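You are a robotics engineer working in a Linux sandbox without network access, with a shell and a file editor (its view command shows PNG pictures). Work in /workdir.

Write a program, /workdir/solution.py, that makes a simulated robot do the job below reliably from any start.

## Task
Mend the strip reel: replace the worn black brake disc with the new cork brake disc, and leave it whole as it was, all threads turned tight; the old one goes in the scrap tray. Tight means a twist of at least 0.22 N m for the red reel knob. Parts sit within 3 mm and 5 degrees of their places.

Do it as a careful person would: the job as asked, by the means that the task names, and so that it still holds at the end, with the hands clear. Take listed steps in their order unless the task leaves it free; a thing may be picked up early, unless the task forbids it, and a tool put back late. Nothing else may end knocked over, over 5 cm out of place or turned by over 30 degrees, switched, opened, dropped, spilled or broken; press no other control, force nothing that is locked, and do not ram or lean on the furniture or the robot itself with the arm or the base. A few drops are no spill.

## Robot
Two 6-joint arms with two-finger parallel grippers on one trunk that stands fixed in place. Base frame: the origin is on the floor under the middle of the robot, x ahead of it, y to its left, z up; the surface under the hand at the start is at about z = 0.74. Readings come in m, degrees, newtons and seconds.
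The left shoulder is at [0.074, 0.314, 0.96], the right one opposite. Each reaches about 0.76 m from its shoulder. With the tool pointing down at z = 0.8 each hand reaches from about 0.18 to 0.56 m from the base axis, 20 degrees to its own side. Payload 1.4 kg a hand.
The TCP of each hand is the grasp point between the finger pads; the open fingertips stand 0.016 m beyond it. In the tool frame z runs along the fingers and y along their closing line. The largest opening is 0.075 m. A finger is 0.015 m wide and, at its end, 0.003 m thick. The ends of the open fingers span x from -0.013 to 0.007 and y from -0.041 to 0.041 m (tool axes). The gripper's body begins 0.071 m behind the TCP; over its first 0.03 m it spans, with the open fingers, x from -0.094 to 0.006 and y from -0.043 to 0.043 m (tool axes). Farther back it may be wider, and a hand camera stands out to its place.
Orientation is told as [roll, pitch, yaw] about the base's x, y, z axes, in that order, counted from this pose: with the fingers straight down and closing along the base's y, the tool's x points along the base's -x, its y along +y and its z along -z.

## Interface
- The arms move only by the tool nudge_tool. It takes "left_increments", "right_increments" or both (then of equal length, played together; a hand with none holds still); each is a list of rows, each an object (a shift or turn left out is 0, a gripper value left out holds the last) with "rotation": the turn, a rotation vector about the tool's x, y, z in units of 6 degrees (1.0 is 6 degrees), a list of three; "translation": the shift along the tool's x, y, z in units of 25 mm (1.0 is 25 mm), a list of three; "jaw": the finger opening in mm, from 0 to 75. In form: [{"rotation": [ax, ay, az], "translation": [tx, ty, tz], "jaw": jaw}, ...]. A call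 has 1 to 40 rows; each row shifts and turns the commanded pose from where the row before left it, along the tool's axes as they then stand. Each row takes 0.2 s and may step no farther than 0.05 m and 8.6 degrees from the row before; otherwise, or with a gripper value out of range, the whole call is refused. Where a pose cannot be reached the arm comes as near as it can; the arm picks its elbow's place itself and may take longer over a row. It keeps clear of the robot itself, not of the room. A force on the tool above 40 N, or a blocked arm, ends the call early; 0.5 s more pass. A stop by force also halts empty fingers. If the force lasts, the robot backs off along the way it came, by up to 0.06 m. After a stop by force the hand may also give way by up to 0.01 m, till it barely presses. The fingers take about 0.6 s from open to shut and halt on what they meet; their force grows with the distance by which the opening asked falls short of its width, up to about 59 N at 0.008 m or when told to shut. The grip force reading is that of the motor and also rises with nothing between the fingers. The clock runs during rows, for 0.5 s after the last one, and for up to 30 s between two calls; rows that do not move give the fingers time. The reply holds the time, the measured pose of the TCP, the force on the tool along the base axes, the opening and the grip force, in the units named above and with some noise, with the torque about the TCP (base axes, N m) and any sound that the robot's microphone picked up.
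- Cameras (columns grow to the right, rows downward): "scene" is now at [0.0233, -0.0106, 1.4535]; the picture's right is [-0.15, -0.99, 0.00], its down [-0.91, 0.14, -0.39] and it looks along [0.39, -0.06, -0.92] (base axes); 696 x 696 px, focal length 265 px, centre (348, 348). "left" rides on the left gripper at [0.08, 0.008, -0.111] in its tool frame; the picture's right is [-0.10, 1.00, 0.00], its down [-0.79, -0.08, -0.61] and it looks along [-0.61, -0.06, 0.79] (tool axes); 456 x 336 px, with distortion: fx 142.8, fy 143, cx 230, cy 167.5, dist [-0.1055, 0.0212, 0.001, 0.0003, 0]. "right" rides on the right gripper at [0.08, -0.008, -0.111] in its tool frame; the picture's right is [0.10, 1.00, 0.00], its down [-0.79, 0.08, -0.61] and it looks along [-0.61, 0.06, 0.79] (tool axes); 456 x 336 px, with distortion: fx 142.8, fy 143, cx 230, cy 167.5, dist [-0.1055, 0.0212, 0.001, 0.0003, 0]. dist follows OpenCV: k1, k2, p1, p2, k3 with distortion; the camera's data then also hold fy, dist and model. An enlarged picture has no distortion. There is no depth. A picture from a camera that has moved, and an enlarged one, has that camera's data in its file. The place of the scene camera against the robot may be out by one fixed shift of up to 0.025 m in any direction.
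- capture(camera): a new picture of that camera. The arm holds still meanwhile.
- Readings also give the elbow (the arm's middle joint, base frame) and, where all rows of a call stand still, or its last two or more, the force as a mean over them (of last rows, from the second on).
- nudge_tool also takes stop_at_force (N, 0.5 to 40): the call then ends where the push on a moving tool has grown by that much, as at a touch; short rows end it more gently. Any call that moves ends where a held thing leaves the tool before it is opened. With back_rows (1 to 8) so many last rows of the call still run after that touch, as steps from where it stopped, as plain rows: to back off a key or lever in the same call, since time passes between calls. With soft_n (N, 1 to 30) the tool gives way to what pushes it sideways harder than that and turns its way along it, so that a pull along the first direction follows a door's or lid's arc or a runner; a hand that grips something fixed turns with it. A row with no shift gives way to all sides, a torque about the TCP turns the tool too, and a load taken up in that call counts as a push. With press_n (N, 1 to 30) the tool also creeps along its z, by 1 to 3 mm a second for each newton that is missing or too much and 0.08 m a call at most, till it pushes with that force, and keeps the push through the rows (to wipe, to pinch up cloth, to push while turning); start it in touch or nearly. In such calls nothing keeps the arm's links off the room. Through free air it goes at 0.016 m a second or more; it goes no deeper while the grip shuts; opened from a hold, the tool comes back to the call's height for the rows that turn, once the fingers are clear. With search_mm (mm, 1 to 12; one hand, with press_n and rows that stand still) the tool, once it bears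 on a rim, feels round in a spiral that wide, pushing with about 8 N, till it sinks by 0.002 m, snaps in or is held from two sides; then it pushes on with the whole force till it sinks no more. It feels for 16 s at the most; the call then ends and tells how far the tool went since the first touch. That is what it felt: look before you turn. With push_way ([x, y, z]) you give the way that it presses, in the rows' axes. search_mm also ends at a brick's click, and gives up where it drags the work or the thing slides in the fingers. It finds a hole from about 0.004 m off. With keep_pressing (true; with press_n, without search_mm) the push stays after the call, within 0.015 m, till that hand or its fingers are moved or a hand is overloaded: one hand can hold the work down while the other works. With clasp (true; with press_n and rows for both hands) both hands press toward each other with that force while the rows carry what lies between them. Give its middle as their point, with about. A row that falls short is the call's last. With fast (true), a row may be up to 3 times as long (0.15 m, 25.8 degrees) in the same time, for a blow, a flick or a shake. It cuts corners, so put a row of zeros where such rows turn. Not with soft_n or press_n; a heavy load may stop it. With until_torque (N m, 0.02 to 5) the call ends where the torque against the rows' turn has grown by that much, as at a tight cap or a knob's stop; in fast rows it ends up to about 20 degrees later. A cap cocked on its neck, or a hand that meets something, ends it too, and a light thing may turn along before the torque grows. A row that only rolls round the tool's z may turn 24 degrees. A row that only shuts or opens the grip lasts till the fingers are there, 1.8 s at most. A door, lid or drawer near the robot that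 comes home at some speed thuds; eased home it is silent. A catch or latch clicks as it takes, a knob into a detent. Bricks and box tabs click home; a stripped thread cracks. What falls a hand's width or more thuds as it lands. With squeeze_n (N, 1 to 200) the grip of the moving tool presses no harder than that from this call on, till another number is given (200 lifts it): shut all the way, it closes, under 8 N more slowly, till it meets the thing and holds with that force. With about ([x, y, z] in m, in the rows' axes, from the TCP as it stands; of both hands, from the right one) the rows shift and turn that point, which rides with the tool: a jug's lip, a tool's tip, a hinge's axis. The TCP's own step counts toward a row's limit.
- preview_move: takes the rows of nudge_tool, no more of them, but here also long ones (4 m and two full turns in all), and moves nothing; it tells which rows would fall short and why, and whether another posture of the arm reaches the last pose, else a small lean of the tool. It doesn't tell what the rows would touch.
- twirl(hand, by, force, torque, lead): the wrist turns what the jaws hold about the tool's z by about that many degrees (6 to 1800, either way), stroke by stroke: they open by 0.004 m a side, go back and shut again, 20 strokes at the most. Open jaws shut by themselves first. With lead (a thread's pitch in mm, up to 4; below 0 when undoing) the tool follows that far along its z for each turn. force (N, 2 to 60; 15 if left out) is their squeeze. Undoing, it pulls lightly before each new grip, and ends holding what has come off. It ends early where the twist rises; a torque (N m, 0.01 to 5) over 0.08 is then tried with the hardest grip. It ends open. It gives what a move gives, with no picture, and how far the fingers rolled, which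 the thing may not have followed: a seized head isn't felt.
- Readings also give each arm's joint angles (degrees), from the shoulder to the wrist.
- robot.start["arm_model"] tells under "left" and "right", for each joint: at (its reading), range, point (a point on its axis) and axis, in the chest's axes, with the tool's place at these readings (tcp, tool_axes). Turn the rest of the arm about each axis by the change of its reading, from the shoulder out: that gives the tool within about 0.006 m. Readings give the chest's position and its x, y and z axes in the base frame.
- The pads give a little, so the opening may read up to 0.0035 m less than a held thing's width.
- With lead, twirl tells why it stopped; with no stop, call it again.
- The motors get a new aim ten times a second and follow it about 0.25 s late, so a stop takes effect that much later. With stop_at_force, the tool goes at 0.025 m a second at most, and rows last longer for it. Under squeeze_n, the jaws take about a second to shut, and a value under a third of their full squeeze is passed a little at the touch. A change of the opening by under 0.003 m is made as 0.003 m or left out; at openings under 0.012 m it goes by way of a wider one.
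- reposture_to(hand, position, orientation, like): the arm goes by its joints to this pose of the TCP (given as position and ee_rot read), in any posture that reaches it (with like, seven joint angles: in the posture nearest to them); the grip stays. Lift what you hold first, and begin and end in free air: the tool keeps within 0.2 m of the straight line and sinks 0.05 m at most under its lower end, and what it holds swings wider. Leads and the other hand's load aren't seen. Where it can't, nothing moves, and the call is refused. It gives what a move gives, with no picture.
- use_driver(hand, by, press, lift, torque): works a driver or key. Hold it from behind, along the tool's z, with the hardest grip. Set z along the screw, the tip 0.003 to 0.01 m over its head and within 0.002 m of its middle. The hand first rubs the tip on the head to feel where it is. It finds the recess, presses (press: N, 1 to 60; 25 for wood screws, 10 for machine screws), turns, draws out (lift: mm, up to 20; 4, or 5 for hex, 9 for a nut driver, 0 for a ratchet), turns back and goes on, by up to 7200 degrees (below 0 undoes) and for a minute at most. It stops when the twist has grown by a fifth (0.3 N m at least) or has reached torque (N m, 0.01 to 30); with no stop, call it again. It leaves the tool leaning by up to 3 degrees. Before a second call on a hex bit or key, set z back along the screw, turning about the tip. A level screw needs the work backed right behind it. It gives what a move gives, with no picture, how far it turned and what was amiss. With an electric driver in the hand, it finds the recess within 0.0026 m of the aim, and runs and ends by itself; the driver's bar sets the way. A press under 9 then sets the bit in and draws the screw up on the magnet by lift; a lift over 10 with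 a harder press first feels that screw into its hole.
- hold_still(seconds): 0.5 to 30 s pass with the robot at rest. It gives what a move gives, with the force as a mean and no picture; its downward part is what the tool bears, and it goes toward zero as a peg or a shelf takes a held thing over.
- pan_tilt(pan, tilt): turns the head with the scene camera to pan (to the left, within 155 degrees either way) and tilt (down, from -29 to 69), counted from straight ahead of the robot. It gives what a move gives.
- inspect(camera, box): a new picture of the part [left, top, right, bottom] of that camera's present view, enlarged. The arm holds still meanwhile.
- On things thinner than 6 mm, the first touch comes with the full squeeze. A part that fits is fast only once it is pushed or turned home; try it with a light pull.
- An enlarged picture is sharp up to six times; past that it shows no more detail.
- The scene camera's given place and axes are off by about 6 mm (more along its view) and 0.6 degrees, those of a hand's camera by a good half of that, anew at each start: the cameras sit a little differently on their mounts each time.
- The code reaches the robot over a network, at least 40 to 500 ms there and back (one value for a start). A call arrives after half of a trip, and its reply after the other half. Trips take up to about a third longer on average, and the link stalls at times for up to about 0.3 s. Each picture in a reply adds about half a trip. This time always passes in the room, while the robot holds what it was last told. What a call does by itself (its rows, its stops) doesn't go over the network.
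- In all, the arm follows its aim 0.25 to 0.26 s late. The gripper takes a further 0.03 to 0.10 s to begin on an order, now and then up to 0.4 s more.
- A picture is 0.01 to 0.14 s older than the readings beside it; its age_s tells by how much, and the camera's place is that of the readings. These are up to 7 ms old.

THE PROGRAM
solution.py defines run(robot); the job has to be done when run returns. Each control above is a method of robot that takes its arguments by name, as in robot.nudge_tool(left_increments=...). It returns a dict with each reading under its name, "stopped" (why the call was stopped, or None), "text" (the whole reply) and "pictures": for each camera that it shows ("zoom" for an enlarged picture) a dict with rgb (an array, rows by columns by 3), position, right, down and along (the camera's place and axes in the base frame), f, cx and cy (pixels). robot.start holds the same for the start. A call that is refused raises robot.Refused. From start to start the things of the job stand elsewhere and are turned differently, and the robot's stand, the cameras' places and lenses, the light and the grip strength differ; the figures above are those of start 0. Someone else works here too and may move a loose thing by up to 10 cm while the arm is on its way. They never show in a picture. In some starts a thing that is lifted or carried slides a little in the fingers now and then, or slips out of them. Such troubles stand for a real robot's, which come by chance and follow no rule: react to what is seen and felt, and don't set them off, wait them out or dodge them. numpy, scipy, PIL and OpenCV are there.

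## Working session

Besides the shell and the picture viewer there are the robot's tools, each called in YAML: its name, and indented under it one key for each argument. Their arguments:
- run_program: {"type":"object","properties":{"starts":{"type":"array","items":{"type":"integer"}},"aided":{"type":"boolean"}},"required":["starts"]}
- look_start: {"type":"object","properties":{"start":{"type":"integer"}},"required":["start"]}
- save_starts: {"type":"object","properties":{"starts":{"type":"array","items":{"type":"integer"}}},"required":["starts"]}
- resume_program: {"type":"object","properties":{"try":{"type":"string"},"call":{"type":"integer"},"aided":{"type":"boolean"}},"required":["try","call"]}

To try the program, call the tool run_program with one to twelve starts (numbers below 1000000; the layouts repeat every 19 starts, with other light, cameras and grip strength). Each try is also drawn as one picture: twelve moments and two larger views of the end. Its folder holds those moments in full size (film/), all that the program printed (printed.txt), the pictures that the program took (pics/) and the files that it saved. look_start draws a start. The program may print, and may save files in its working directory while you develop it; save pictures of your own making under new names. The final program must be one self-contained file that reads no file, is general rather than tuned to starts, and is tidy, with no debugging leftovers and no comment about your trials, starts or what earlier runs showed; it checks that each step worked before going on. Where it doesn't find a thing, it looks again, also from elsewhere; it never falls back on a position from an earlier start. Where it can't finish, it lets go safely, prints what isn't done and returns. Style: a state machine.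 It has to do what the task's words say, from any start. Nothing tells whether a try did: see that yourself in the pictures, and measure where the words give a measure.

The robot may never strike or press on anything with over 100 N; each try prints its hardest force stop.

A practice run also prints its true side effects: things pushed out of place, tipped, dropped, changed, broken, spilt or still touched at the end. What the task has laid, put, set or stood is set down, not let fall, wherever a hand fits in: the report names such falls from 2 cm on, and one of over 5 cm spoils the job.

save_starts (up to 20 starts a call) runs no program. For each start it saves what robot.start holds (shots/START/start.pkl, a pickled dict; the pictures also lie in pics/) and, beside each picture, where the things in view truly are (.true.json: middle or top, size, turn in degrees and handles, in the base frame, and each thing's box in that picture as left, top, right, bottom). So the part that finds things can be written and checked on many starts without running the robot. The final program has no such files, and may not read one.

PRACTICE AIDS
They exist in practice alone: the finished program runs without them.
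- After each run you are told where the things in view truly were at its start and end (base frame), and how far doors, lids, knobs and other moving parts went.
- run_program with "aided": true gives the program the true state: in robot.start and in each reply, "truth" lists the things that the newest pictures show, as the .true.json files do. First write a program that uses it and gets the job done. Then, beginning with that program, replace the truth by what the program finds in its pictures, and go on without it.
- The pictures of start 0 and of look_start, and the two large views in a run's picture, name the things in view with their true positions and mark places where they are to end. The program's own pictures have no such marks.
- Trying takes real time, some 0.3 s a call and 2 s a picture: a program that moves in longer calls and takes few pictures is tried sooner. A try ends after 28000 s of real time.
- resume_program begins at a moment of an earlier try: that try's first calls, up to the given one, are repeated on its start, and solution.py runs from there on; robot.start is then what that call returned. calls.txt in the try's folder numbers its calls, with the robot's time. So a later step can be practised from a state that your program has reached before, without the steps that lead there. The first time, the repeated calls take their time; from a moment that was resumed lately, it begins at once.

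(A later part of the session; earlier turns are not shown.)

```bash
cd /workdir/dev; cat vis.py
```

```text
import cv2
import numpy as np
from scipy.ndimage import gaussian_filter1d
from scipy.spatial.transform import Rotation

MM = 1e-3
UP = np.array([0.0, 0.0, 1.0])
DOWN = np.diag([-1.0, 1.0, -1.0])


def unit(v):
    return v / np.linalg.norm(v, axis=-1, keepdims=True)


def rot(vector):
    return Rotation.from_rotvec(vector).as_matrix()


def spin(degrees):
    return rot(UP * np.radians(degrees))


def swing(a, b):
    """The smallest rotation that takes direction a to direction b."""
    axis = np.cross(a, b)
    sine = np.linalg.norm(axis)
    return np.eye(3) if sine < 1e-9 else rot(axis / sine * np.arctan2(sine, a @ b))


def angle(a, b):
    return np.degrees(np.arctan2(np.linalg.norm(np.cross(a, b)), a @ b))


class Pose:
    def __init__(self, p, R=None):
        self.p = np.array(p, float)
        self.R = np.eye(3) if R is None else np.array(R, float)

    def __matmul__(self, other):
        return Pose(self.p + self.R @ other.p, self.R @ other.R)

    def inv(self):
        return Pose(-self.R.T @ self.p, self.R.T)

    def apply(self, points):
        return np.asarray(points) @ self.R.T + self.p

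    def shifted(self, by):
        return Pose(self.p + by, self.R)

    @property
    def axis(self):
        return self.R[:, 2]


class View:
    """An undistorted picture with its camera."""

    def __init__(self, picture, gains=1.0):
        self.rgb = (picture["rgb"] * gains).astype(np.float32)
        axes = np.array([picture["right"], picture["down"], picture["along"]]).T
        self.camera = Pose(picture["position"], Rotation.from_matrix(axes).as_matrix())
        self.f = picture["f"]
        self.centre = np.array([picture["cx"], picture["cy"]]) - 0.5
        self.free = np.ones(self.rgb.shape[:2], np.uint8)
        self.maps = {}

    def project(self, points):
        q = (points - self.camera.p) @ self.camera.R
        return q[..., :2] / np.maximum(q[..., 2:], 1e-3) * self.f + self.centre

    def rays(self, uv):
        q = (np.asarray(uv, float) - self.centre) / self.f
        return np.concatenate([q, np.ones_like(q[..., :1])], -1) @ self.camera.R.T

    def on_plane(self, uv, z):
        rays = self.rays(uv)
        return self.camera.p + rays * (z - self.camera.p[2]) / rays[..., 2:]

    def scale(self, point):
        """Pixels to a metre at this point."""
        return self.f / max((point - self.camera.p) @ self.camera.axis, 0.02)

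    def shows(self, uv, margin=3):
        h, w = self.free.shape
        ij = np.rint(uv).astype(int)
        inside = (ij >= margin).all(-1) & (ij[..., 0] < w - margin) & (ij[..., 1] < h - margin)
        return inside & (self.free[np.clip(ij[..., 1], 0, h - 1), np.clip(ij[..., 0], 0, w - 1)] > 0)

    def map(self, name):
        """A colour measure that is high on one kind of surface, whatever the light."""
        if name not in self.maps:
            r, g, b = cv2.split(cv2.GaussianBlur(self.rgb, (0, 0), 0.7))
            total = r + g + b + 25
            self.maps[name] = {
                "warm": lambda: 4.0 * (r - g) / total,
                "red": lambda: 2.5 * np.maximum((r - g) / total, 0.1),
                "yellow": lambda: 3.0 * (np.minimum(r, g) - b) / total,
                "steel": lambda: 6.0 * np.minimum((r + b - 2 * g) / total, 0.04),
                "dark": lambda: -np.log(np.maximum(r, g) + 12),
                "black": lambda: -0.6 * np.log(np.maximum(r, g) + 12) - 2.5 * (abs(r - g) + np.maximum(g - b, 0)) / total,
                "light": lambda: np.log(r + 12),
            }[name]()
        return self.maps[name]

    def cover(self, points):
        """Mask what lies behind these points."""
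        hull = cv2.convexHull(np.rint(self.project(points)).clip(-1e4, 1e4).astype(np.int32))
        cv2.fillConvexPoly(self.free, hull, 0)

    def from_above(self, centre, span, z, cell):
        """The points of a level square, their colours, and which of them are in sight."""
        steps = np.arange(-span, span + cell / 2, cell)
        grid = np.stack(np.meshgrid(centre[0] + steps, centre[1] + steps, [z], indexing="ij"), -1)[:, :, 0]
        uv = self.project(grid)
        blur = max(0.7, 0.4 * cell * self.scale(np.r_[centre[:2], z]))
        return grid, sample(cv2.GaussianBlur(self.rgb, (0, 0), blur), uv), self.shows(uv, 1)


def white_balance(rgb):
    """Gains that give the bench in this picture its usual colour."""
    r, g, b = cv2.split(cv2.GaussianBlur(rgb, (0, 0), 2).astype(float))
    bench = (g > 1.5 * r) & (b > 0.75 * g) & (b < 1.3 * g) & (g > 45)
    if bench.mean() < 0.01:
        return np.ones(3)
    return np.array([0.5 / np.median(r[bench] / g[bench]), 1.0, 1 / np.median(b[bench] / g[bench])])


def painted(rgb, paint):
    """Which of these colours are of that kind."""
    red, blue = (rgb[..., 0] + 2) / (rgb[..., 1] + 4), (rgb[..., 2] + 4) / (rgb[..., 1] + 4)
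    low, high, palest, bluest = {"bench": (0.25, 0.68, 0.8, 1.22), "floor": (0.0, 0.8, 1.22, 9.0),
                                 "red": (1.9, 99.0, 0.6, 9.0), "yellow": (0.95, 1.6, 0.0, 0.42),
                                 "tan": (1.08, 1.9, 0.3, 0.82), "brass": (0.98, 1.9, 0.0, 0.85),
                                 "grey": (0.76, 1.9, 0.8, 1.4)}[paint]
    return (red > low) & (red < high) & (blue > palest) & (blue < bluest)


def sample(image, uv):
    uv = uv.astype(np.float32)
    flat = uv.reshape(uv.shape[0], -1, 2)
    out = cv2.remap(image, flat[..., 0], flat[..., 1], cv2.INTER_LINEAR, borderMode=cv2.BORDER_REPLICATE)
    return out.reshape(uv.shape[:-1] + image.shape[2:])


class Shape:
    """The edges of an upright part, in mm, with the origin in the middle of its foot."""

    def __init__(self):
        self.edges, self.solids = [], []

    def rim(self, colour, r, z, half=0, hole=False, count=None):
        """A circle: all of it, the half towards the camera (1) or the other half (-1)."""
        def points(eye):
            a = np.linspace(0, 2 * np.pi, count or int(np.clip(3 * r, 40, 160)), endpoint=False)
            out = np.c_[np.cos(a), np.sin(a), 0 * a]
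            out = out[half * (out @ eye - r) >= 0]
            return out * r + UP * z, np.cross(UP, out), -out if hole else out
        self.edges.append((colour, points))
        return self

    def wall(self, colour, r, z0, z1):
        def points(eye):
            far = np.hypot(*eye[:2])
            a = np.arctan2(eye[1], eye[0]) + np.array([-1, 1]) * np.arccos(min(r / far, 1))
            z = np.arange(z0 + 1, z1 - 0.9, 2.0) if far > 1.3 * r else np.zeros(0)
            out = np.repeat(np.c_[np.cos(a), np.sin(a), 0 * a], len(z), 0)
            return out * r + np.outer(np.tile(z, 2), UP), 0 * out + UP, out
        self.edges.append((colour, points))
        return self

    def bar(self, colour, a, b, out, thickness=0.0):
        """A straight edge: its foot where its side faces the camera, else its top."""
        a, b = np.array(a, float), np.array(b, float)
        count = max(2, int(np.linalg.norm(b - a) / 3))
        p = a + np.outer((np.arange(count) + 0.5) / count, b - a)
        self.edges.append((colour, lambda eye: (p + UP * thickness * ((eye - a) @ out < 0), 0 * p + unit(b - a), 0 * p + out)))
        return self

    def solid(self, r, z0, z1):
        self.solids.append((r, z0, z1))
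        return self

    def drum(self, colour, r, z0, z1):
        """The outline of a cylinder."""
        return self.rim(colour, r, z1, -1).rim(colour, r, z0, 1).wall(colour, r, z0, z1).solid(r, z0, z1)

    def hides(self, points, eye):
        hidden = np.zeros(len(points), bool)
        ray = eye - points
        nearest = -(points[:, :2] * ray[:, :2]).sum(1) / (ray[:, :2] ** 2).sum(1)
        for r, z0, z1 in self.solids:
            t0, t1 = (np.maximum((z - points[:, 2]) / ray[:, 2], 0) for z in (z0, z1))
            across = points[:, :2] + np.clip(nearest, t0, t1)[:, None] * ray[:, :2]
            hidden |= (t1 > 0.004) & (np.linalg.norm(across, axis=1) < r - 0.3)
        return hidden

    def outline(self, view, pose):
        """The edge points in sight, with their normals in the picture and their colour measures."""
        eye = pose.inv().apply(view.camera.p) / MM
        found = [make(eye) for _, make in self.edges]
        points, along, out = (np.concatenate(x) for x in zip(*found))
        edge = np.repeat(np.arange(len(found)), [len(x[0]) for x in found])
        uv, ahead, aside = (view.project(pose.apply(p * MM)) for p in (points, points + 0.1 * along, points + 0.1 * out))
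        normal = unit((ahead - uv)[:, ::-1] * [1, -1] + 1e-12)
        normal *= np.sign((normal * (aside - uv)).sum(1))[:, None]
        keep = view.shows(uv) & ~self.hides(points, eye)
        return points[keep] * MM, uv[keep], normal[keep], edge[keep]


def find_edges(view, shape, uv, normal, edge, reach):
    """How far along each normal the expected change of colour lies, and how strong it is."""
    t = np.arange(-np.ceil(reach) - 3, np.ceil(reach) + 3.1, 0.5)
    side = normal[:, ::-1] * [1, -1]
    grid = (uv[:, None, None] + t[:, None, None] * normal[:, None, None]
            + np.array([-1.2, 0, 1.2])[:, None] * side[:, None, None])
    colours = np.array([c for c, _ in shape.edges])[edge]
    profile = np.zeros(grid.shape[:2], np.float32)
    for colour in set(colours):
        profile[colours == colour] = sample(view.map(colour), grid[colours == colour]).mean(2)
    fall = -8 * gaussian_filter1d(profile, 1.6, axis=1, order=1)
    best = np.argmax(np.minimum(fall, 0.6 + 0.1 * fall) * np.exp(-0.5 * (t / reach) ** 2) * (abs(t) <= reach), 1)
    rows = np.arange(len(uv))
    strength = fall[rows, best]
    rgb = sample(view.rgb, grid).mean(2)
    change = np.linalg.norm(gaussian_filter1d(rgb, 1.6, axis=1, order=1), axis=2)
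    peak = np.argmax(change * (abs(t - t[best][:, None]) <= 1.6), 1).clip(1, len(t) - 2)
    a, b, c = (change[rows, peak + k] for k in (-1, 0, 1))
    strength[(b < a) | (b < c)] = 0
    return t[peak] + 0.25 * (a - c) / np.minimum(a - 2 * b + c, -1e-6), strength


def nudged(pose, x):
    return Pose(pose.p + x[:3] * MM, rot(np.radians(x[3:])) @ pose.R)


def refine(view, shape, pose, loose=(30, 30, 30, 5, 5, 0), prior=None, reaches=(3, 2, 1.2, 0.8, 0.6)):
    """Fit a shape to the picture's edges; loose tells how far (mm, degrees) it may be from the prior."""
    prior = prior or pose
    stiff = 1 / np.maximum(loose, 1e-3)
    x = np.r_[(pose.p - prior.p) / MM, np.degrees(Rotation.from_matrix(pose.R @ prior.R.T).as_rotvec())]
    share = 0.0
    for reach in reaches:
        pose = nudged(prior, x)
        points, uv, normal, edge = shape.outline(view, pose)
        if len(points) < 12:
            return pose, 0.0
        reach = max(2.0, reach * MM * view.scale(pose.p))
        offset, strength = find_edges(view, shape, uv, normal, edge, reach)
        seen = (normal * uv).sum(1) + offset
        trust = np.clip((strength - 0.06) / 0.15, 0, 1)

        def misses(y):
            return (normal * view.project(nudged(prior, y).apply(points))).sum(1) - seen

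        for width in (0.6, 0.35, 0.22, 0.22):
            miss = misses(x)
            slope = np.stack([(misses(x + 0.01 * e) - miss) / 0.01 for e in np.eye(6)], 1)
            weight = trust / (1 + (miss / max(0.5, width * reach)) ** 2) ** 2
            x = x - np.linalg.solve(slope.T @ (slope * weight[:, None]) + np.diag(stiff ** 2),
                                    slope.T @ (weight * miss) + stiff ** 2 * x)
        share = np.mean((abs(misses(x)) < 1.3) & (trust > 0.3))
    return nudged(prior, x), share


def search(view, shape, pose, span, depth, turns=(0,)):
    """The place within span (across) and depth (up or down) at which the shape's outline shows best."""
    pixels = view.scale(pose.p)
    step = max(span / 22, 1.5 / pixels)
    blur = max(1.0, 0.6 * step * pixels)
    across = np.arange(-span, span + step / 2, step)
    sight = unit(view.camera.p - pose.p)
    shifts = np.stack(np.meshgrid(across, across, [0.0]), -1).reshape(-1, 3)
    slopes = {}
    for colour in {c for c, _ in shape.edges}:
        image = cv2.GaussianBlur(view.map(colour), (0, 0), blur)
        slopes[colour] = np.dstack([cv2.Sobel(image, -1, 1, 0), cv2.Sobel(image, -1, 0, 1)]) * (blur * 2.5 / 8)
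    best = (-1.0, pose)
    for turn in turns:
        for lift in np.linspace(-depth, depth, 2 * int(depth / 0.004) + 1):
            start = Pose(pose.p + sight * lift / sight[2], pose.R @ spin(turn))
            points, _, normal, edge = shape.outline(Unbounded(view), start)
            pick = np.linspace(0, len(points) - 1, min(len(points), 110)).astype(int)
            uv = view.project(start.apply(points[pick]) + shifts[:, None])
            colours = np.array([c for c, _ in shape.edges])[edge[pick]]
            match = np.zeros(uv.shape[:2])
            for colour in set(colours):
                own = colours == colour
                slope = sample(slopes[colour], uv[:, own])
                size = np.linalg.norm(slope, axis=2) + 1e-6
                facing = np.maximum(-(slope * normal[pick][own]).sum(2) / size, 0)
                match[:, own] = facing ** 6 * size / (size + 0.25)
            shown = view.shows(uv)
            score = (match * shown).sum(1) / np.maximum(shown.sum(1), 0.6 * len(pick))
            if score.max() > best[0]:
                best = (score.max(), start.shifted(shifts[score.argmax()]))
    return best[1]


class Unbounded:
    """A view's camera without the picture's borders."""

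    def __init__(self, view):
        self.camera, self.project = view.camera, view.project

    def shows(self, uv):
        return np.ones(uv.shape[:-1], bool)
```

```bash
cd /workdir/dev; cat core.py
```

```text
from vis import *
#---

TABLE = 0.74
CRUISE = 0.888
WIDE = 75.0
TIP = np.array([7.0, 0.0, 13.0])
TIP_THICKNESS = 3.1
FINGER = np.array([(8, -0.5, 15), (8, 4, 15), (-14, -0.5, 17), (8, 8, -6), (8, 34, -50), (8, 34, -75),
                   (8, -0.5, -75), (-62, -0.5, -75)], float)


class Trouble(Exception):
    """A step did not work."""


def upright(p, yaw, lean=0.0):
    """A tool that points down, or outward from there by lean degrees."""
    return Pose(p, spin(yaw) @ rot([0, -np.radians(lean), 0]) @ DOWN)


def heading(R):
    """The yaw of a tool or a part, told by its y axis."""
    return np.degrees(np.arctan2(-R[0, 1], R[1, 1]))


def at_height(pose, z):
    return Pose([*pose.p[:2], z], pose.R)


def wrap(degrees, period=360.0):
    return (degrees + period / 2) % period - period / 2


def between(a, b):
    """The angle between two orientations."""
    return np.degrees(Rotation.from_matrix(a.T @ b).magnitude())


def blend(a, b, t):
    turn = Rotation.from_matrix(a.R.T @ b.R).as_rotvec()
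    return Pose(a.p + t * (b.p - a.p), a.R @ rot(t * turn))


def ring(centre, radius, count=16):
    a = np.linspace(0, 2 * np.pi, count, endpoint=False)
    return centre + radius * np.c_[np.cos(a), np.sin(a), 0 * a]


def camera_of(picture):
    axes = np.array([picture["right"], picture["down"], picture["along"]]).T
    return Pose(picture["position"], Rotation.from_matrix(axes).as_matrix())


class Link:
    """The robot with its newest readings."""

    def __init__(self, robot):
        self.robot, self.readings = robot, dict(robot.start)
        self.gains = {name: white_balance(picture["rgb"]) for name, picture in robot.start["pictures"].items()}

    def __call__(self, control, **arguments):
        try:
            reply = getattr(self.robot, control)(**arguments)
        except self.robot.Refused as refusal:
            raise Trouble(f"{control} was refused: {refusal}") from None
        self.readings.update(reply)
        return reply

    def zoom(self, camera, uv):
        """An enlarged picture of the part of the camera's view that holds these pixels."""
        size = np.array(self.robot.start["pictures"][camera]["rgb"].shape[1::-1])
        low = np.clip(uv.min(0), 0, size - 24)
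        high = np.clip(uv.max(0), low + 24, size)
        box = [int(round(x)) for x in (*low, *high)]
        return View(self("inspect", camera=camera, box=box)["pictures"]["zoom"], self.gains[camera])


class Hand:
    """One arm. Its poses are true ones: what its camera sees corrects what its motors read."""

    SPREAD = np.r_[np.radians([1.0, 1.0, 3.0, 4.0, 2.0, 0.35, 0.35, 1.0, 1.0]),
                   np.array([6, 6, 8, 8, 8, 3, 3, 3, 3]) * MM]

    def __init__(self, link, side):
        self.link, self.side = link, side
        start = link.robot.start
        model = start["arm_model"][side]
        chest = np.array(start["chest position"])
        joints = np.array(model["point"]) + chest
        tool = Pose(model["tcp"] + chest, Rotation.from_matrix(np.array(model["tool_axes"]).T).as_matrix())
        self.base = np.r_[joints[0, :2], joints[1, 2]]
        self.links = [np.linalg.norm(a - b) for a, b in
                      ((joints[1], self.base), (joints[3], joints[1]), (joints[4], joints[3]))]
        self.crank = tool.inv().apply(joints[6]) * [1, 1, 0]
        self.wrist = np.linalg.norm(joints[4] - tool.apply(self.crank))
        self.limits = np.array(model["range"])
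        self.lens = start["pictures"][side]
        self.aim = self.reading()
        self.given_mount = self.aim.inv() @ camera_of(self.lens)
        self.mount = self.given_mount
        self.error = np.zeros(len(self.SPREAD))
        self.sightings = []
        self.ready = False
        self.held = self.grip = None

    def read(self, name):
        return np.array(self.link.readings[f"{self.side}_{name}"], float)

    def reading(self):
        return Pose(self.read("position"), Rotation.from_euler("xyz", self.read("ee_rot"), degrees=True).as_matrix() @ DOWN)

    @property
    def pose(self):
        return self.corrected(self.reading())

    @property
    def goal(self):
        return self.corrected(self.aim)

    @property
    def width(self):
        return float(self.read("width")) / MM

    def bearing(self, point):
        return np.degrees(np.arctan2(*(point - self.base)[1::-1]))

    def effects(self, read):
        """How each of the arm's errors shifts and turns the tool at this pose."""
        roll = read.apply(self.crank)
        out = unit((roll - self.base) * [1, 1, 0])
        side, none = np.cross(UP, out), np.zeros(3)
        far, high = ((roll - self.base) @ out - 0.42) / 0.2, (roll[2] - 0.85) / 0.2
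        turns = [(UP, self.base), (side, self.base), (read.axis, roll), (side, roll), (out, roll),
                 (read.R[:, 0], read.p), (read.R[:, 1], read.p), (side * far, roll), (side * high, roll)]
        shifts = [out, side, UP, *np.eye(3)[:2], out * far, out * high, UP * far, UP * high]
        return np.array([np.r_[np.cross(axis, read.p - point), axis] for axis, point in turns]
                        + [np.r_[shift, none] for shift in shifts]).T

    def corrected(self, read):
        change = self.effects(read) @ self.error
        return Pose(read.p + change[:3], rot(change[3:]) @ read.R)

    def command_for(self, pose):
        read = pose
        for _ in range(4):
            change = self.effects(read) @ self.error
            read = Pose(pose.p - change[:3], rot(-change[3:]) @ pose.R)
        return read

    def learn(self, view, seen, place, doubt):
        """Fit the arm's errors to all sightings of upright things at known places (doubt: mm and degrees)."""
        self.sightings.append((view.read, self.effects(view.read), view.tool.inv() @ seen, np.array(place),
                               np.r_[np.array(doubt[:3]) * MM, np.radians([doubt[3]] * 2)]))
        for _ in range(3):
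            matrix, vector = np.diag(self.SPREAD ** -2), -self.error / self.SPREAD ** 2
            for read, effects, relative, where, sigma in self.sightings:
                change = effects @ self.error
                tool = Pose(read.p + change[:3], rot(change[3:]) @ read.R)
                thing = tool @ relative
                miss = np.r_[thing.p - where, thing.axis[:2]] / sigma
                slope = np.r_[effects[:3] + np.cross(effects[3:].T, thing.p - tool.p).T,
                              np.cross(effects[3:].T, thing.axis).T[:2]] / sigma[:, None]
                weight = 1 / np.sqrt(1 + (miss / 2.5) ** 2)
                matrix += slope.T @ (slope * weight[:, None])
                vector -= slope.T @ (miss * weight)
            self.error = self.error + np.linalg.solve(matrix, vector)
        return self.corrected(view.read) @ view.tool.inv() @ seen

    def slack(self, pose):
        """Degrees left to the nearest end of a joint's range at this pose; negative out of reach."""
        read = self.command_for(pose)
        arm = read.apply(self.crank) - self.wrist * read.axis - self.base
        out = unit(arm * [1, 1, 0])
        offset, upper, fore = self.links
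        r, z = arm @ out - offset, arm[2]
        cosine = (r * r + z * z - upper ** 2 - fore ** 2) / (2 * upper * fore)
        if cosine > 1:
            return -30.0 * cosine
        bend = np.arccos(max(cosine, -1))
        forearm = np.arctan2(z, r) - np.arctan2(upper * np.sin(bend), fore + upper * np.cos(bend))
        pitch = 76.2 + np.degrees(forearm - np.arctan2(read.axis @ out, -read.axis[2]))
        roll = abs(wrap(heading(read.R) - self.bearing(self.base + arm)))
        return min(self.limits[4, 1] - pitch, self.limits[6, 1] - roll, (np.degrees(bend) - 8) / 2,
                   self.limits[3, 1] - 13.8 - np.degrees(bend))

    def rows(self, poses):
        """Rows that take the aim through these read poses."""
        rows, last = [], self.aim
        for pose in poses:
            step = last.inv() @ pose
            rows.append({"translation": (step.p / 0.025).tolist(),
                         "rotation": (Rotation.from_matrix(step.R).as_rotvec(degrees=True) / 6).tolist()})
            last = pose
        return rows

    def path(self, goals, step, turn=7.0):
        poses, last = [], self.goal
        for goal in goals:
            count = int(max(np.linalg.norm(goal.p - last.p) / step, between(last.R, goal.R) / turn)) + 1
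            poses += [self.command_for(blend(last, goal, (i + 1) / count)) for i in range(count)]
            last = goal
        return poses

    def nudge(self, rows, **options):
        return self.link("nudge_tool", **{f"{self.side}_increments": rows}, **options)

    def move(self, *goals, step=0.025, turn=7.0, jaw=None, rest=0, **options):
        """Go through these poses; tells why the move was stopped, if it was."""
        poses = self.path(goals, step, turn)
        poses += poses[-1:] * rest
        for first in range(0, len(poses), 40):
            part = poses[first:first + 40]
            rows = self.rows(part)
            if jaw is not None:
                rows[0]["jaw"] = jaw
            reply = self.nudge(rows, **options)
            short = any(name.startswith(f"{self.side} hand out of reach") for name in reply)
            self.aim = self.reading() if reply["stopped"] or short else part[-1]
            if reply["stopped"]:
                return reply["stopped"]
            if short and np.linalg.norm(self.aim.p - part[-1].p) > 0.008:
                return "out of reach"
        return None

    def go(self, *goals, **options):
        """A move on which nothing should be met."""
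        stopped = self.move(*goals, **options)
        if stopped:
            raise Trouble(f"the {self.side} hand was stopped on its way: {stopped}")

    def settle(self, goal, within=0.0006):
        """Bring the free hand right to this pose, against sag and friction."""
        for _ in range(4):
            self.aim = self.reading()
            if np.linalg.norm(self.pose.p - goal.p) < within and between(self.pose.R, goal.R) < 0.7:
                return
            self.go(goal, step=0.015, rest=1)

    def lower(self, goal, force, step=0.003):
        """Go slowly toward this pose; tells whether something was met on the way."""
        return self.move(goal, step=step, stop_at_force=force, rest=1) is not None

    def polar(self, pose):
        """Bearing, radius and height about the shoulder, with the tool's yaw and lean against the arm."""
        bearing = self.bearing(pose.p)
        lean = swing(-UP, spin(-bearing) @ pose.axis)
        yaw = heading(lean.T @ spin(-bearing) @ pose.R)
        return np.r_[bearing, np.hypot(*(pose.p - self.base)[:2]), pose.p[2], yaw, Rotation.from_matrix(lean).as_rotvec()]

    def within_reach(self, polar):
        """The pose with these polar values, drawn in as far as the arm needs."""
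        turn = spin(polar[0])
        for radius in np.arange(polar[1], 0.1, -0.004):
            pose = Pose([*(self.base + radius * turn[:, 0])[:2], polar[2]], turn @ rot(polar[4:]) @ spin(polar[3]) @ DOWN)
            if self.slack(pose) > 1 or radius < 0.3:
                return pose
        return pose

    def travel(self, *goals, jaw=None):
        """Go up to cruising height, and from there round the shoulder to each of these poses."""
        self.aim = self.reading()
        stops = [self.polar(pose) for pose in (self.goal, at_height(self.goal, max(self.goal.p[2], CRUISE)), *goals)]
        poses = []
        for a, b in zip(stops, stops[1:]):
            count = int(np.max(abs(b - a)[:4] / [4, 0.025, 0.02, 6.5])) + 1
            poses += [self.within_reach(a + (b - a) * (i + 1) / count) for i in range(count)]
        self.go(*poses, step=0.045, turn=8.0, jaw=jaw, rest=1)

    def stow(self):
        """Draw the hand in and aside, out of the head's sight of the bench."""
        side = np.sign(self.base[1])
        home = self.polar(upright(self.base * [1, 1, 0] + [0.16, 0.2 * side, 0.98], 30 * side))
        near = self.polar(self.pose)
        near[1:3] = home[1:3]
        if np.linalg.norm(self.pose.p - self.within_reach(home).p) > 0.02:
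            self.travel(self.within_reach(near), self.within_reach(home))

    def set_jaw(self, opening, **options):
        return self.nudge([{"jaw": float(opening)}, {}], **options)

    def look(self, points):
        """An enlarged picture of these points, with the fingers masked."""
        seen = (self.pose @ self.mount).inv().apply(points)
        seen[:, 2] = np.maximum(seen[:, 2], 0.65 * np.linalg.norm(seen[:, :2], axis=1))
        lens = self.lens
        matrix = np.array([[lens["f"], 0, lens["cx"]], [0, lens.get("fy", lens["f"]), lens["cy"]], [0, 0, 1]])
        uv = cv2.projectPoints(seen, np.zeros(3), np.zeros(3), matrix, np.array(lens.get("dist", np.zeros(5)), float))[0]
        view = self.link.zoom(self.side, uv.reshape(-1, 2))
        view.read = view.camera @ self.given_mount.inv()
        view.tool = self.corrected(view.read)
        view.camera = view.tool @ self.mount
        for sign in (-1, 1):
            view.cover(view.tool.apply((FINGER + [0, self.width / 2, 0]) * [1, sign, 1] * MM))
        return view

    def find_fingertips(self):
        """Place the camera against the open fingers, seen over the bare bench."""
        half = (self.width + TIP_THICKNESS) / 2
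        corners = [(x, y, TIP[2]) for x in (-14, 26) for y in (-half - 13, half + 13)]
        self.mount = self.given_mount
        view = self.look(self.pose.apply(np.array(corners) * MM))
        x, y = np.meshgrid(np.arange(-10, 22, 0.1), np.arange(-11, 11, 0.1), indexing="ij")
        tips = []
        for sign in (-1, 1):
            plane = np.dstack([x, y + sign * half, 0 * x + TIP[2]])
            warmth = sample(view.map("warm"), view.project(view.tool.apply(plane * MM)))
            bench, finger = np.median(warmth[-30:]), np.percentile(warmth[:40], 92)
            covered = warmth > (bench + finger) / 2
            end = np.argmax(covered.sum(1) < 12)
            if finger - bench < 0.25 or end < 30 or covered[end + 15:].mean() > 0.01 or covered[end - 12].sum() > 45:
                return False
            tips.append([x[end, 0], plane[end - 12:end - 4, :, 1][covered[end - 12:end - 4]].mean(), TIP[2]])
        tips, eye = np.array(tips), self.mount.p / MM
        off = eye + (tips.mean(0) - eye) * 2 * half / (tips[1, 1] - tips[0, 1]) - TIP
        if np.linalg.norm(off) > 14 or abs(tips[1, 0] - tips[0, 0]) > 2.5:
            return False
        self.mount = self.given_mount.shifted(-off * MM)
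        return True
```

```bash
cd /workdir/dev; cat shapes.py; cat rec.py; cat util.py
```

```text
from core import *
#---

def disc_shape(outline, face):
    return (Shape().rim(outline, 27, 10.4, -1).rim(outline, 27, 0.8, 1).rim(face, 27, 10.7, 1)
            .rim(face, 6.75, 9.8, hole=True))


def flange_shape():
    return Shape().rim("warm", 70, 2.3, -1).rim("warm", 70, 0.4, 1)


def keeper_shape():
    shape = Shape().rim("black", 23, 22.8, -1).rim("black", 23, 3.2, 1).solid(23, 0, 22.8)
    for k in range(6):
        turn = spin(60 * k)
        for a, b, out in (((27, 6.6), (67, 6.6), (0, 1)), ((27, -6.6), (67, -6.6), (0, -1)), ((68, -5), (68, 5), (1, 0))):
            shape.bar("black", turn @ (*a, 0), turn @ (*b, 0), turn @ (*out, 0), 3.2)
    return shape


def spring_shape():
    return Shape().drum("yellow", 11.5, 0.4, 19.6).rim("light", 11.5, 19.6, 1).rim("light", 6.8, 19.6, hole=True)


def share(mask, shown, kernel, least):
    """Round each cell, the share of the kernel's cells in sight that the mask holds."""
    kernel = kernel.astype(np.float32) / kernel.sum()
    found, total = (cv2.filter2D(m.astype(np.float32), -1, kernel, borderType=cv2.BORDER_CONSTANT)
                    for m in (mask & shown, shown))
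    return found / np.maximum(total, least)


def square(half, cell):
    steps = np.arange(-int(half / cell), int(half / cell) + 1) * cell
    return np.stack(np.meshgrid(steps, steps, [0.0], indexing="ij"), -1)[:, :, 0]


class Part:
    """A part of the reel: its looks and measures (given in mm), and where it is now.

    It is gripped round its core, with the fingertips clear above its foot; seat is the height of that foot over
    the bench when the part is on the spindle.
    """

    def __init__(self, name, shape, paint, radius, core, height, seat, clear, symmetry=0, shows_tilt=True):
        self.name, self.shape, self.paint, self.symmetry, self.shows_tilt = name, shape, paint, symmetry, shows_tilt
        self.radius, self.core, self.height, self.clear = np.array([radius, core, height, clear]) * MM
        self.seat = TABLE + seat * MM
        self.blob, self.face = (self.radius, 0.005) if paint == "brass" else (self.core, self.height)
        self.opening = min(WIDE, 2 * core + 18)
        self.pose = self.place = None

    def hull(self, pose, margin=0.0):
        return pose.apply(np.r_[ring(0 * UP, self.radius + margin), ring(UP * self.height, self.core + margin)])

    def distance(self, points):
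        return np.linalg.norm((points - self.pose.p)[..., :2], axis=-1) - self.radius

    def fit(self, view, guess, span, depth=0.004, tilt=3.0, shape=None):
        """Its pose in this picture, if it lies within span of the guess."""
        shape = shape or self.shape
        turns = np.arange(0, self.symmetry, 5) - self.symmetry / 2 if self.symmetry else (0,)
        pose = search(view, shape, guess, span, depth, turns)
        loose = (20, 20, 2 * depth / MM, *[tilt * self.shows_tilt] * 2, 5 if self.symmetry else 0)
        pose, matched = refine(view, shape, pose, loose, Pose(guess.p, pose.R))
        uv = view.project(pose.apply(ring(UP * self.face, 0.8 * self.blob, 40)))
        colours = sample(view.rgb, uv[:, None])[view.shows(uv), 0]
        return pose if matched > 0.55 and len(colours) >= 8 and painted(colours, self.paint).mean() > 0.35 else None

    def find(self, view, guess, span, allowed, **options):
        """Its pose, from the patches of its colour and size within span of the guess."""
        cell = max(self.blob / 7, 0.002)
        grid, rgb, shown = view.from_above(guess.p, span + self.radius, guess.p[2] + self.face / 2, cell)
        far = np.linalg.norm(square(self.radius + 0.018, cell), axis=2)
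        around = (far > self.radius + 0.006) & (far < self.radius + 0.018)
        coloured = painted(rgb, self.paint)
        score = share(coloured, shown, far < self.blob, 0.7) - share(coloured, shown, around, 0.5)
        score *= (score > 0.25) * allowed(grid) * (1 + 2 * share(painted(rgb, "bench"), shown, around, 0.5))
        for _ in range(4):
            best = np.unravel_index(score.argmax(), score.shape)
            if score[best] <= 0:
                break
            pose = self.fit(view, Pose([*grid[best][:2], guess.p[2]], guess.R), 0.015, **options)
            if pose:
                return pose
            score[np.linalg.norm(grid - grid[best], axis=2) < self.radius + 0.01] = 0
        return None


class Tray:
    name, height, floor, radius = "scrap tray", 0.025, TABLE + 0.004, 0.082
    HALF = np.array([0.065, 0.05])

    def __init__(self):
        self.pose, self.place = None, "bench"

    def hull(self, pose, margin=0.0):
        x, y = self.HALF + margin
        return pose.apply([(i, j, z) for i in (-x, x) for j in (-y, y) for z in (0, self.height)])

    def distance(self, points, pose=None):
        """How far these points lie outside its rim; negative inside."""
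        over = abs((pose or self.pose).inv().apply(points)[..., :2]) - self.HALF
        return np.linalg.norm(np.maximum(over, 0), axis=-1) + np.minimum(over.max(-1), 0)

    def find(self, view, guess, span, allowed, **_):
        cell = 0.002 if span < 0.2 else 0.004
        grid, rgb, shown = view.from_above(guess.p, span + self.radius, TABLE + self.height, cell)
        grey, filled = painted(rgb, "grey"), ~painted(rgb, "bench")
        middle = share(grey, shown, np.linalg.norm(square(0.035, cell), axis=2) < 0.035, 0.2) > 0.6
        best = (0.6, None)
        for yaw in range(0, 180, 4):
            out = self.distance(square(0.1, cell), Pose(0 * UP, spin(yaw)))
            score = share(filled, shown, (out < 0) & (out > -0.012), 0.5) - share(grey, shown, (out > 0) & (out < 0.012), 0.4)
            score *= middle * allowed(grid)
            if score.max() > best[0]:
                best = (score.max(), Pose([*grid.reshape(-1, 3)[score.argmax(), :2], TABLE], spin(yaw)))
        return best[1]


class Bench:
    """What the head camera tells of the bench around the things of the job."""

    CELL = 0.005

    def __init__(self, view, hulls):
        self.grid, rgb, shown = view.from_above(np.array([0.4, 0.0]), 0.8, TABLE, self.CELL)
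        for hull in hulls:
            view.cover(hull)
        behind = shown & ~view.shows(view.project(self.grid), 1)
        other = cv2.medianBlur((~(painted(rgb, "bench") & shown | behind)).astype(np.uint8), 3)
        tall = cv2.medianBlur((other & ~painted(rgb, "floor") & shown & (self.grid[..., 0] > 0.27)).astype(np.uint8), 7)
        self.maps = {name: cv2.distanceTransform(1 - mask, cv2.DIST_L2, 5) * self.CELL
                     for name, mask in (("other", other), ("tall", tall))}

    def distance(self, kind, points):
        """How far these points lie from what is not bench ("other"), or from what may stand on it ("tall")."""
        cells = np.rint((points - self.grid[0, 0])[..., :2] / self.CELL).astype(int).clip(0, len(self.grid) - 1)
        return self.maps[kind][cells[..., 0], cells[..., 1]]
#---
import pickle as _pk
np.set_printoptions(precision=2,suppress=True,linewidth=200)
_LOG=[]
_call=Link.__call__
def _rec(self,control,**a):
    r=_call(self,control,**a); _LOG.append((control,a,{k:v for k,v in r.items() if k!='pictures'})); return r
Link.__call__=_rec
_VIEWS=[]
_zoom=Link.zoom
def _z(self,camera,uv):
    v=_zoom(self,camera,uv); v.name=camera; v.n=len(_LOG); v.fits=[]; _VIEWS.append(v); return v
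Link.zoom=_z
def _save():
    out=[]
    for v in _VIEWS:
        out.append(dict(name=v.name,n=v.n,jpg=cv2.imencode('.png',v.rgb.astype(np.uint8))[1],cam=(v.camera.p,v.camera.R),f=v.f,centre=v.centre,free=np.packbits(v.free),
                        tool=(v.tool.p,v.tool.R) if hasattr(v,'tool') else None,read=(v.read.p,v.read.R) if hasattr(v,'read') else None,fits=v.fits))
    _pk.dump((_LOG,out),open('log.pkl','wb'))
def show(h,tag=''):
    r=h.link.readings; s=h.side; e=(h.reading().p-h.aim.p)/MM
    print(tag,'t%.0f'%r['clock'],'p',h.pose.p/MM,'yaw %.1f'%heading(h.pose.R),'err',e.round(1),'rerr',Rotation.from_matrix(h.reading().R@h.aim.R.T).as_rotvec(degrees=True).round(1),'F',r[s+'_contact_force'],'T',r[s+'_wrist_torque'],'w %.1f'%h.width,r[s+'_grip_force'],r['stopped'] or '')
def extra(r):
    return ' | '.join(l for l in r['text'].split('\n') if not l.startswith(('left_','right_','chest','head','clock','left joints','right joints')))
def truth(r,name):
    for t in r.get('truth',[]):
        if t['name']==name and 'centre' in t: return t
    for t in r.get('truth',[]):
        if t['name']==name and 'top' in t: return dict(t,centre=t['top'])
_run=run
def run(robot):
    try: _run(robot)
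    finally: _save()
import pickle,glob,sys,numpy as np,cv2
np.set_printoptions(precision=2,suppress=True,linewidth=200)
def draw(view,items,k=1,tag=''):
    im=cv2.resize(np.clip(view.rgb,0,255).astype(np.uint8)[...,::-1],None,fx=k,fy=k,interpolation=cv2.INTER_CUBIC).copy()
    for j,(shape,pose) in enumerate(items):
        _,uv,_,_=shape.outline(view,pose)
        for u in uv: cv2.circle(im,tuple(np.rint(((u+.5)*k-.5)*16).astype(int)),10,[(255,0,255),(255,255,0),(0,255,0),(255,255,255)][j%4],-1,cv2.LINE_AA,4)
    cv2.putText(im,tag,(3,14),0,0.45,(0,255,255),1)
    return im
def tile(ims,cols,path,w=None):
    w=w or ims[0].shape[1]
    ims=[cv2.resize(i,(w,int(i.shape[0]*w/i.shape[1])),interpolation=cv2.INTER_AREA) if i.shape[1]!=w else i for i in ims]
    rows=[]
    for k in range(0,len(ims),cols):
        r=ims[k:k+cols]; H=max(i.shape[0] for i in r)
        r=np.hstack([np.pad(i,((0,H-i.shape[0]),(0,0),(0,0))) for i in r]); rows.append(np.pad(r,((0,0),(0,cols*w-r.shape[1]),(0,0))))
    cv2.imwrite(path,np.vstack(rows))
def load(run,balance=None):
    balance=int(run[:3])<=10 if balance is None else balance
    import vis
    log,vs=pickle.load(open(f'/workdir/runs/{run}/log.pkl','rb')); out=[]
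    for d in vs:
        v=vis.View.__new__(vis.View); v.rgb=cv2.imdecode(d['jpg'],1).astype(np.float32); v.camera=vis.Pose(*d['cam']); v.f=d['f']; v.centre=d['centre']
        h,w=v.rgb.shape[:2]; v.free=np.unpackbits(d['free'])[:h*w].reshape(h,w); v.maps={}; v.name=d['name']; v.n=d['n']; v.fits=d['fits']
        if d['tool']: v.tool=vis.Pose(*d['tool']); v.read=vis.Pose(*d['read'])
        out.append(v)
    if balance:
        for name in {v.name for v in out}:
            g=vis.white_balance(cv2.imread(f'/workdir/runs/{run}/pics/000_{name}.png')[...,::-1].copy()).astype(np.float32)
            for v in out:
                if v.name==name: v.rgb=v.rgb*g
    return log,out
```

```bash
cd /workdir/dev; cat e5.py; echo ------; cat e4.py; echo -----; cat e3.py
```

```text
#---
def run(robot):
    link=Link(robot); H=[Hand(link,'left'),Hand(link,'right')]
    for h in H: h.stow()
    h=H[1]
    h.travel(upright([0.33,-0.15,CRUISE],20))
    for x,y in[(0.198,-0.147),(0.17,-0.10),(0.23,-0.2)]:
      for lean in(0,-12,-24,15):
        line=''
        for yaw in range(-60,170,15):
            g=upright([x,y,CRUISE],yaw,lean)
            if h.slack(g)<1 or h.slack(at_height(g,0.757))<1: line+=' %d:-'%yaw; continue
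            poses=h.path([g],0.04,20); n=len(poses); poses+=[at_height(g,z) for z in np.linspace(CRUISE,0.757,10)[1:]]
            r=link('preview_move',right_increments=h.rows(poses))
            ok='every row is in reach' in r['text']; line+=' %d:%s'%(yaw,'OK' if ok else 'x')
            if not ok and lean==0 and x==0.198 and yaw in(0,90): print(n,{k:v for k,v in r.items() if k!='pictures'})
        print(x,y,lean,line)
------
#---
def run(robot):
    link=Link(robot); H=[Hand(link,'left'),Hand(link,'right')]
    for h in H: h.stow()
    r=link('pan_tilt',pan=0,tilt=62)
    r=link('capture',camera='scene'); v=View(r['pictures']['scene'])
    T={n:np.array(truth(r,n)['centre']) for n in('new cork brake disc','scrap tray','brass coil reel') if truth(r,n)}
    link.zoom('scene',v.project(np.array([[x,y,TABLE] for x in(0.14,0.7) for y in(-0.62,0.62)])))
    for n,c in T.items():
        link.zoom('scene',v.project(ring(c,0.13)))
    for n,c in T.items():
        if n=='brass coil reel': continue
        h=min(H,key=lambda h:np.linalg.norm((c-h.base)[:2]))
        for lean,d in[(0,0),(0,30),(0,-30),(0,60),(0,-60),(15,0),(25,0),(35,0)]:
            g=upright([*c[:2],CRUISE],h.bearing(c)+d,lean)
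            if h.slack(g)>2: break
        print(n,h.side,lean,d,h.slack(g))
        h.travel(g); print((h.pose.p-g.p)/MM); h.look(ring(c,0.13))
        print(h.move(at_height(g,0.835),step=0.003,stop_at_force=4))
        h.look(ring(c,0.09))
        if 'cork' in n:
            h.look(ring(c,0.045)); h.move(at_height(g,0.80),rest=2); h.look(ring(c,0.045))
        h.stow()
-----
#---
FL=Shape().drum('warm',70,0,2.5).solid(19,51,71).solid(22,8,31)
def run(robot):
    link=Link(robot); L=Hand(link,'left'); R=Hand(link,'right')
    k=np.array(truth(robot.start,'red reel knob')['centre']); base=np.r_[k[:2],0.787]
    L.move(upright([0.33,0.38,0.93],0),upright([0.33,0.38,0.84],0))
    L.find_fingertips()
    L.move(upright([0.33,0.38,0.9],0))
    def see():
        v=L.look(ring(base,0.09)); p=search(v,FL,Pose(base),0.025,0.012); p,q=refine(v,FL,p)
        return L.learn(v,p,base,(.8,.8,.5,.25))
    for d,yaw in [([-0.03,0,.05],0),([0.02,0,.05],0),([0,0,.045],-70),([0,0,.045],60),([0,0,.04],0)]:
        L.move(upright(k+d,yaw),rest=2); p=see()
    at=lambda z,yaw=0,d=(0,0): upright([k[0]+d[0],k[1]+d[1],z],yaw)
    L.move(at(0.89,-80)); show(L,'air')
    for i in range(4):
        L.move(at(0.89,70)); L.move(at(0.89,-80)); show(L,'air')
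    print(L.rows(L.path([at(0.89,70)],0.025))[:2])
    z=0.854
    L.move(at(z,-80),jaw=50)
    for i in range(3):
        L.set_jaw(33); show(L,'shut')
        L.move(at(z,70)); show(L,'turned')
        L.set_jaw(50); show(L,'open')
        L.move(at(z,-80)); show(L,'back')
    for i in range(3):
        L.set_jaw(33); L.move(at(z,70)); L.move(at(z+0.004,70),rest=2); L.move(at(z,70),jaw=50,rest=2); L.move(at(z,-80)); show(L,'with pull')
```

```bash
cd /workdir/dev; cat t18.py; echo ----; cat t17.py | head -60; ls ../start0 ../start0/pics ../shots ../shots/0 ../shots/0/pics; cat ../start0/pics/000_scene.true.json 2>/dev/null | head -100
```

```text
from util import *
from core import *
import shapes, core
shapes.TABLE=TABLE; shapes.WIDE=WIDE; shapes.ring=ring
from shapes import *
import os,time
def tr(log,name):
    t=[t for c,a,r in log for t in r.get('truth',[]) if t['name']==name][0]; return np.array(t.get('centre',t.get('top'))),t['yaw']
ims=[]
S=tray_shape()
for run in ['008_start20','008_start22','009_start34','009_start30','009_start29','009_start35']:
    log,V=load(run); c,yaw=tr(log,'scrap tray'); c[2]=.74
    v=V[0]; p=search(v,S,Pose(c,spin(yaw)),.03,.02); p,q=refine(v,S,p,(20,20,20,.5,.5,5)); uv=v.project(c).astype(int)
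    im=draw(v,[(S,p)],4); ims.append(im[uv[1]*4-220:uv[1]*4+220,uv[0]*4-300:uv[0]*4+300]); print(run,(p.p-c)/MM,q)
    hv=[v for v in V if v.name!='scene']
    if len(hv)>4:
        v=hv[-1]; p=search(v,S,Pose(c,spin(yaw)),.03,.012,(-5,0,5)); p,q=refine(v,S,p,(20,20,20,5,5,5)); ims.append(draw(v,[(S,p)],2)); print('  hand',(p.p-c)/MM,np.degrees(p.axis[:2]),q)
tile(ims,3,'../v/a.png',600)
----
from util import *
from shapes import *
import os,time
def tr(log,name):
    t=[t for c,a,r in log for t in r.get('truth',[]) if t['name']==name][0]; return np.array(t.get('centre',t.get('top'))),t['yaw']
cork=Part('new cork brake disc',disc_shape('warm','light'),'tan',27,27,11,36,2)
tray=Tray()
reel=Part('brass coil reel',flange_shape().solid(19,51,71).solid(23,8,31),'brass',70,15,25,47,10)
ims=[]
for run in sorted(os.listdir('../runs')):
    if not run.startswith(('008','009')): continue
    log,V=load(run); v=V[0]; line=run; t0=time.time()
    for th,z in((reel,.787),(cork,.74),(tray,.74)):
        c,yaw=tr(log,th.name); line+=' | '
        p=th.pose=th.find(v,Pose([.4,0,z]),.5,lambda g:g[...,0]>0.15,depth=.02,tilt=.5)
        line+='%s'%((p.p-[*c[:2],z])/MM).round(0) if p else 'NONE'
    line+=' yaw %.0f'%wrap(heading(p.R)-yaw,180)
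    hv=[v for v in V if v.name!='scene']
    for h in hv[4:]:
        p=tray.find(h,Pose([*c[:2],.74]),.1,lambda g:True); line+=' hand %s %.0f'%(((p.p-c)/MM).round(0)[:2],wrap(heading(p.R)-yaw,180)) if p else ' NONE'
    print(line,'%.1fs'%(time.time()-t0))
    B=Bench(v,[reel.hull(reel.pose,.012),reel.hull(reel.pose.shifted(-.047*UP),.02),ring(reel.pose.p+UP*.071,.03),cork.hull(cork.pose,.008),tray.hull(tray.pose,.015)])
    im=np.dstack([B.maps['tall']>.095,B.maps['other']>.06,B.maps['other']>0]).astype(np.uint8)[::-1,::-1][80:240]*200; ims.append(im)
tile(ims,5,'../v/a.png')
../shots:
0
1
10
11
12
13
14
15
16
17
18
2
3
4
5
6
7
8
9

../shots/0:
pics
start.pkl

../shots/0/pics:
000_left.json
000_left.png
000_left.true.json
000_right.json
000_right.png
000_right.true.json
000_scene.json
000_scene.png
000_scene.true.json

../start0:
pics

../start0/pics:
000_left.json
000_left.png
000_right.json
000_right.png
000_scene.json
000_scene.png
```

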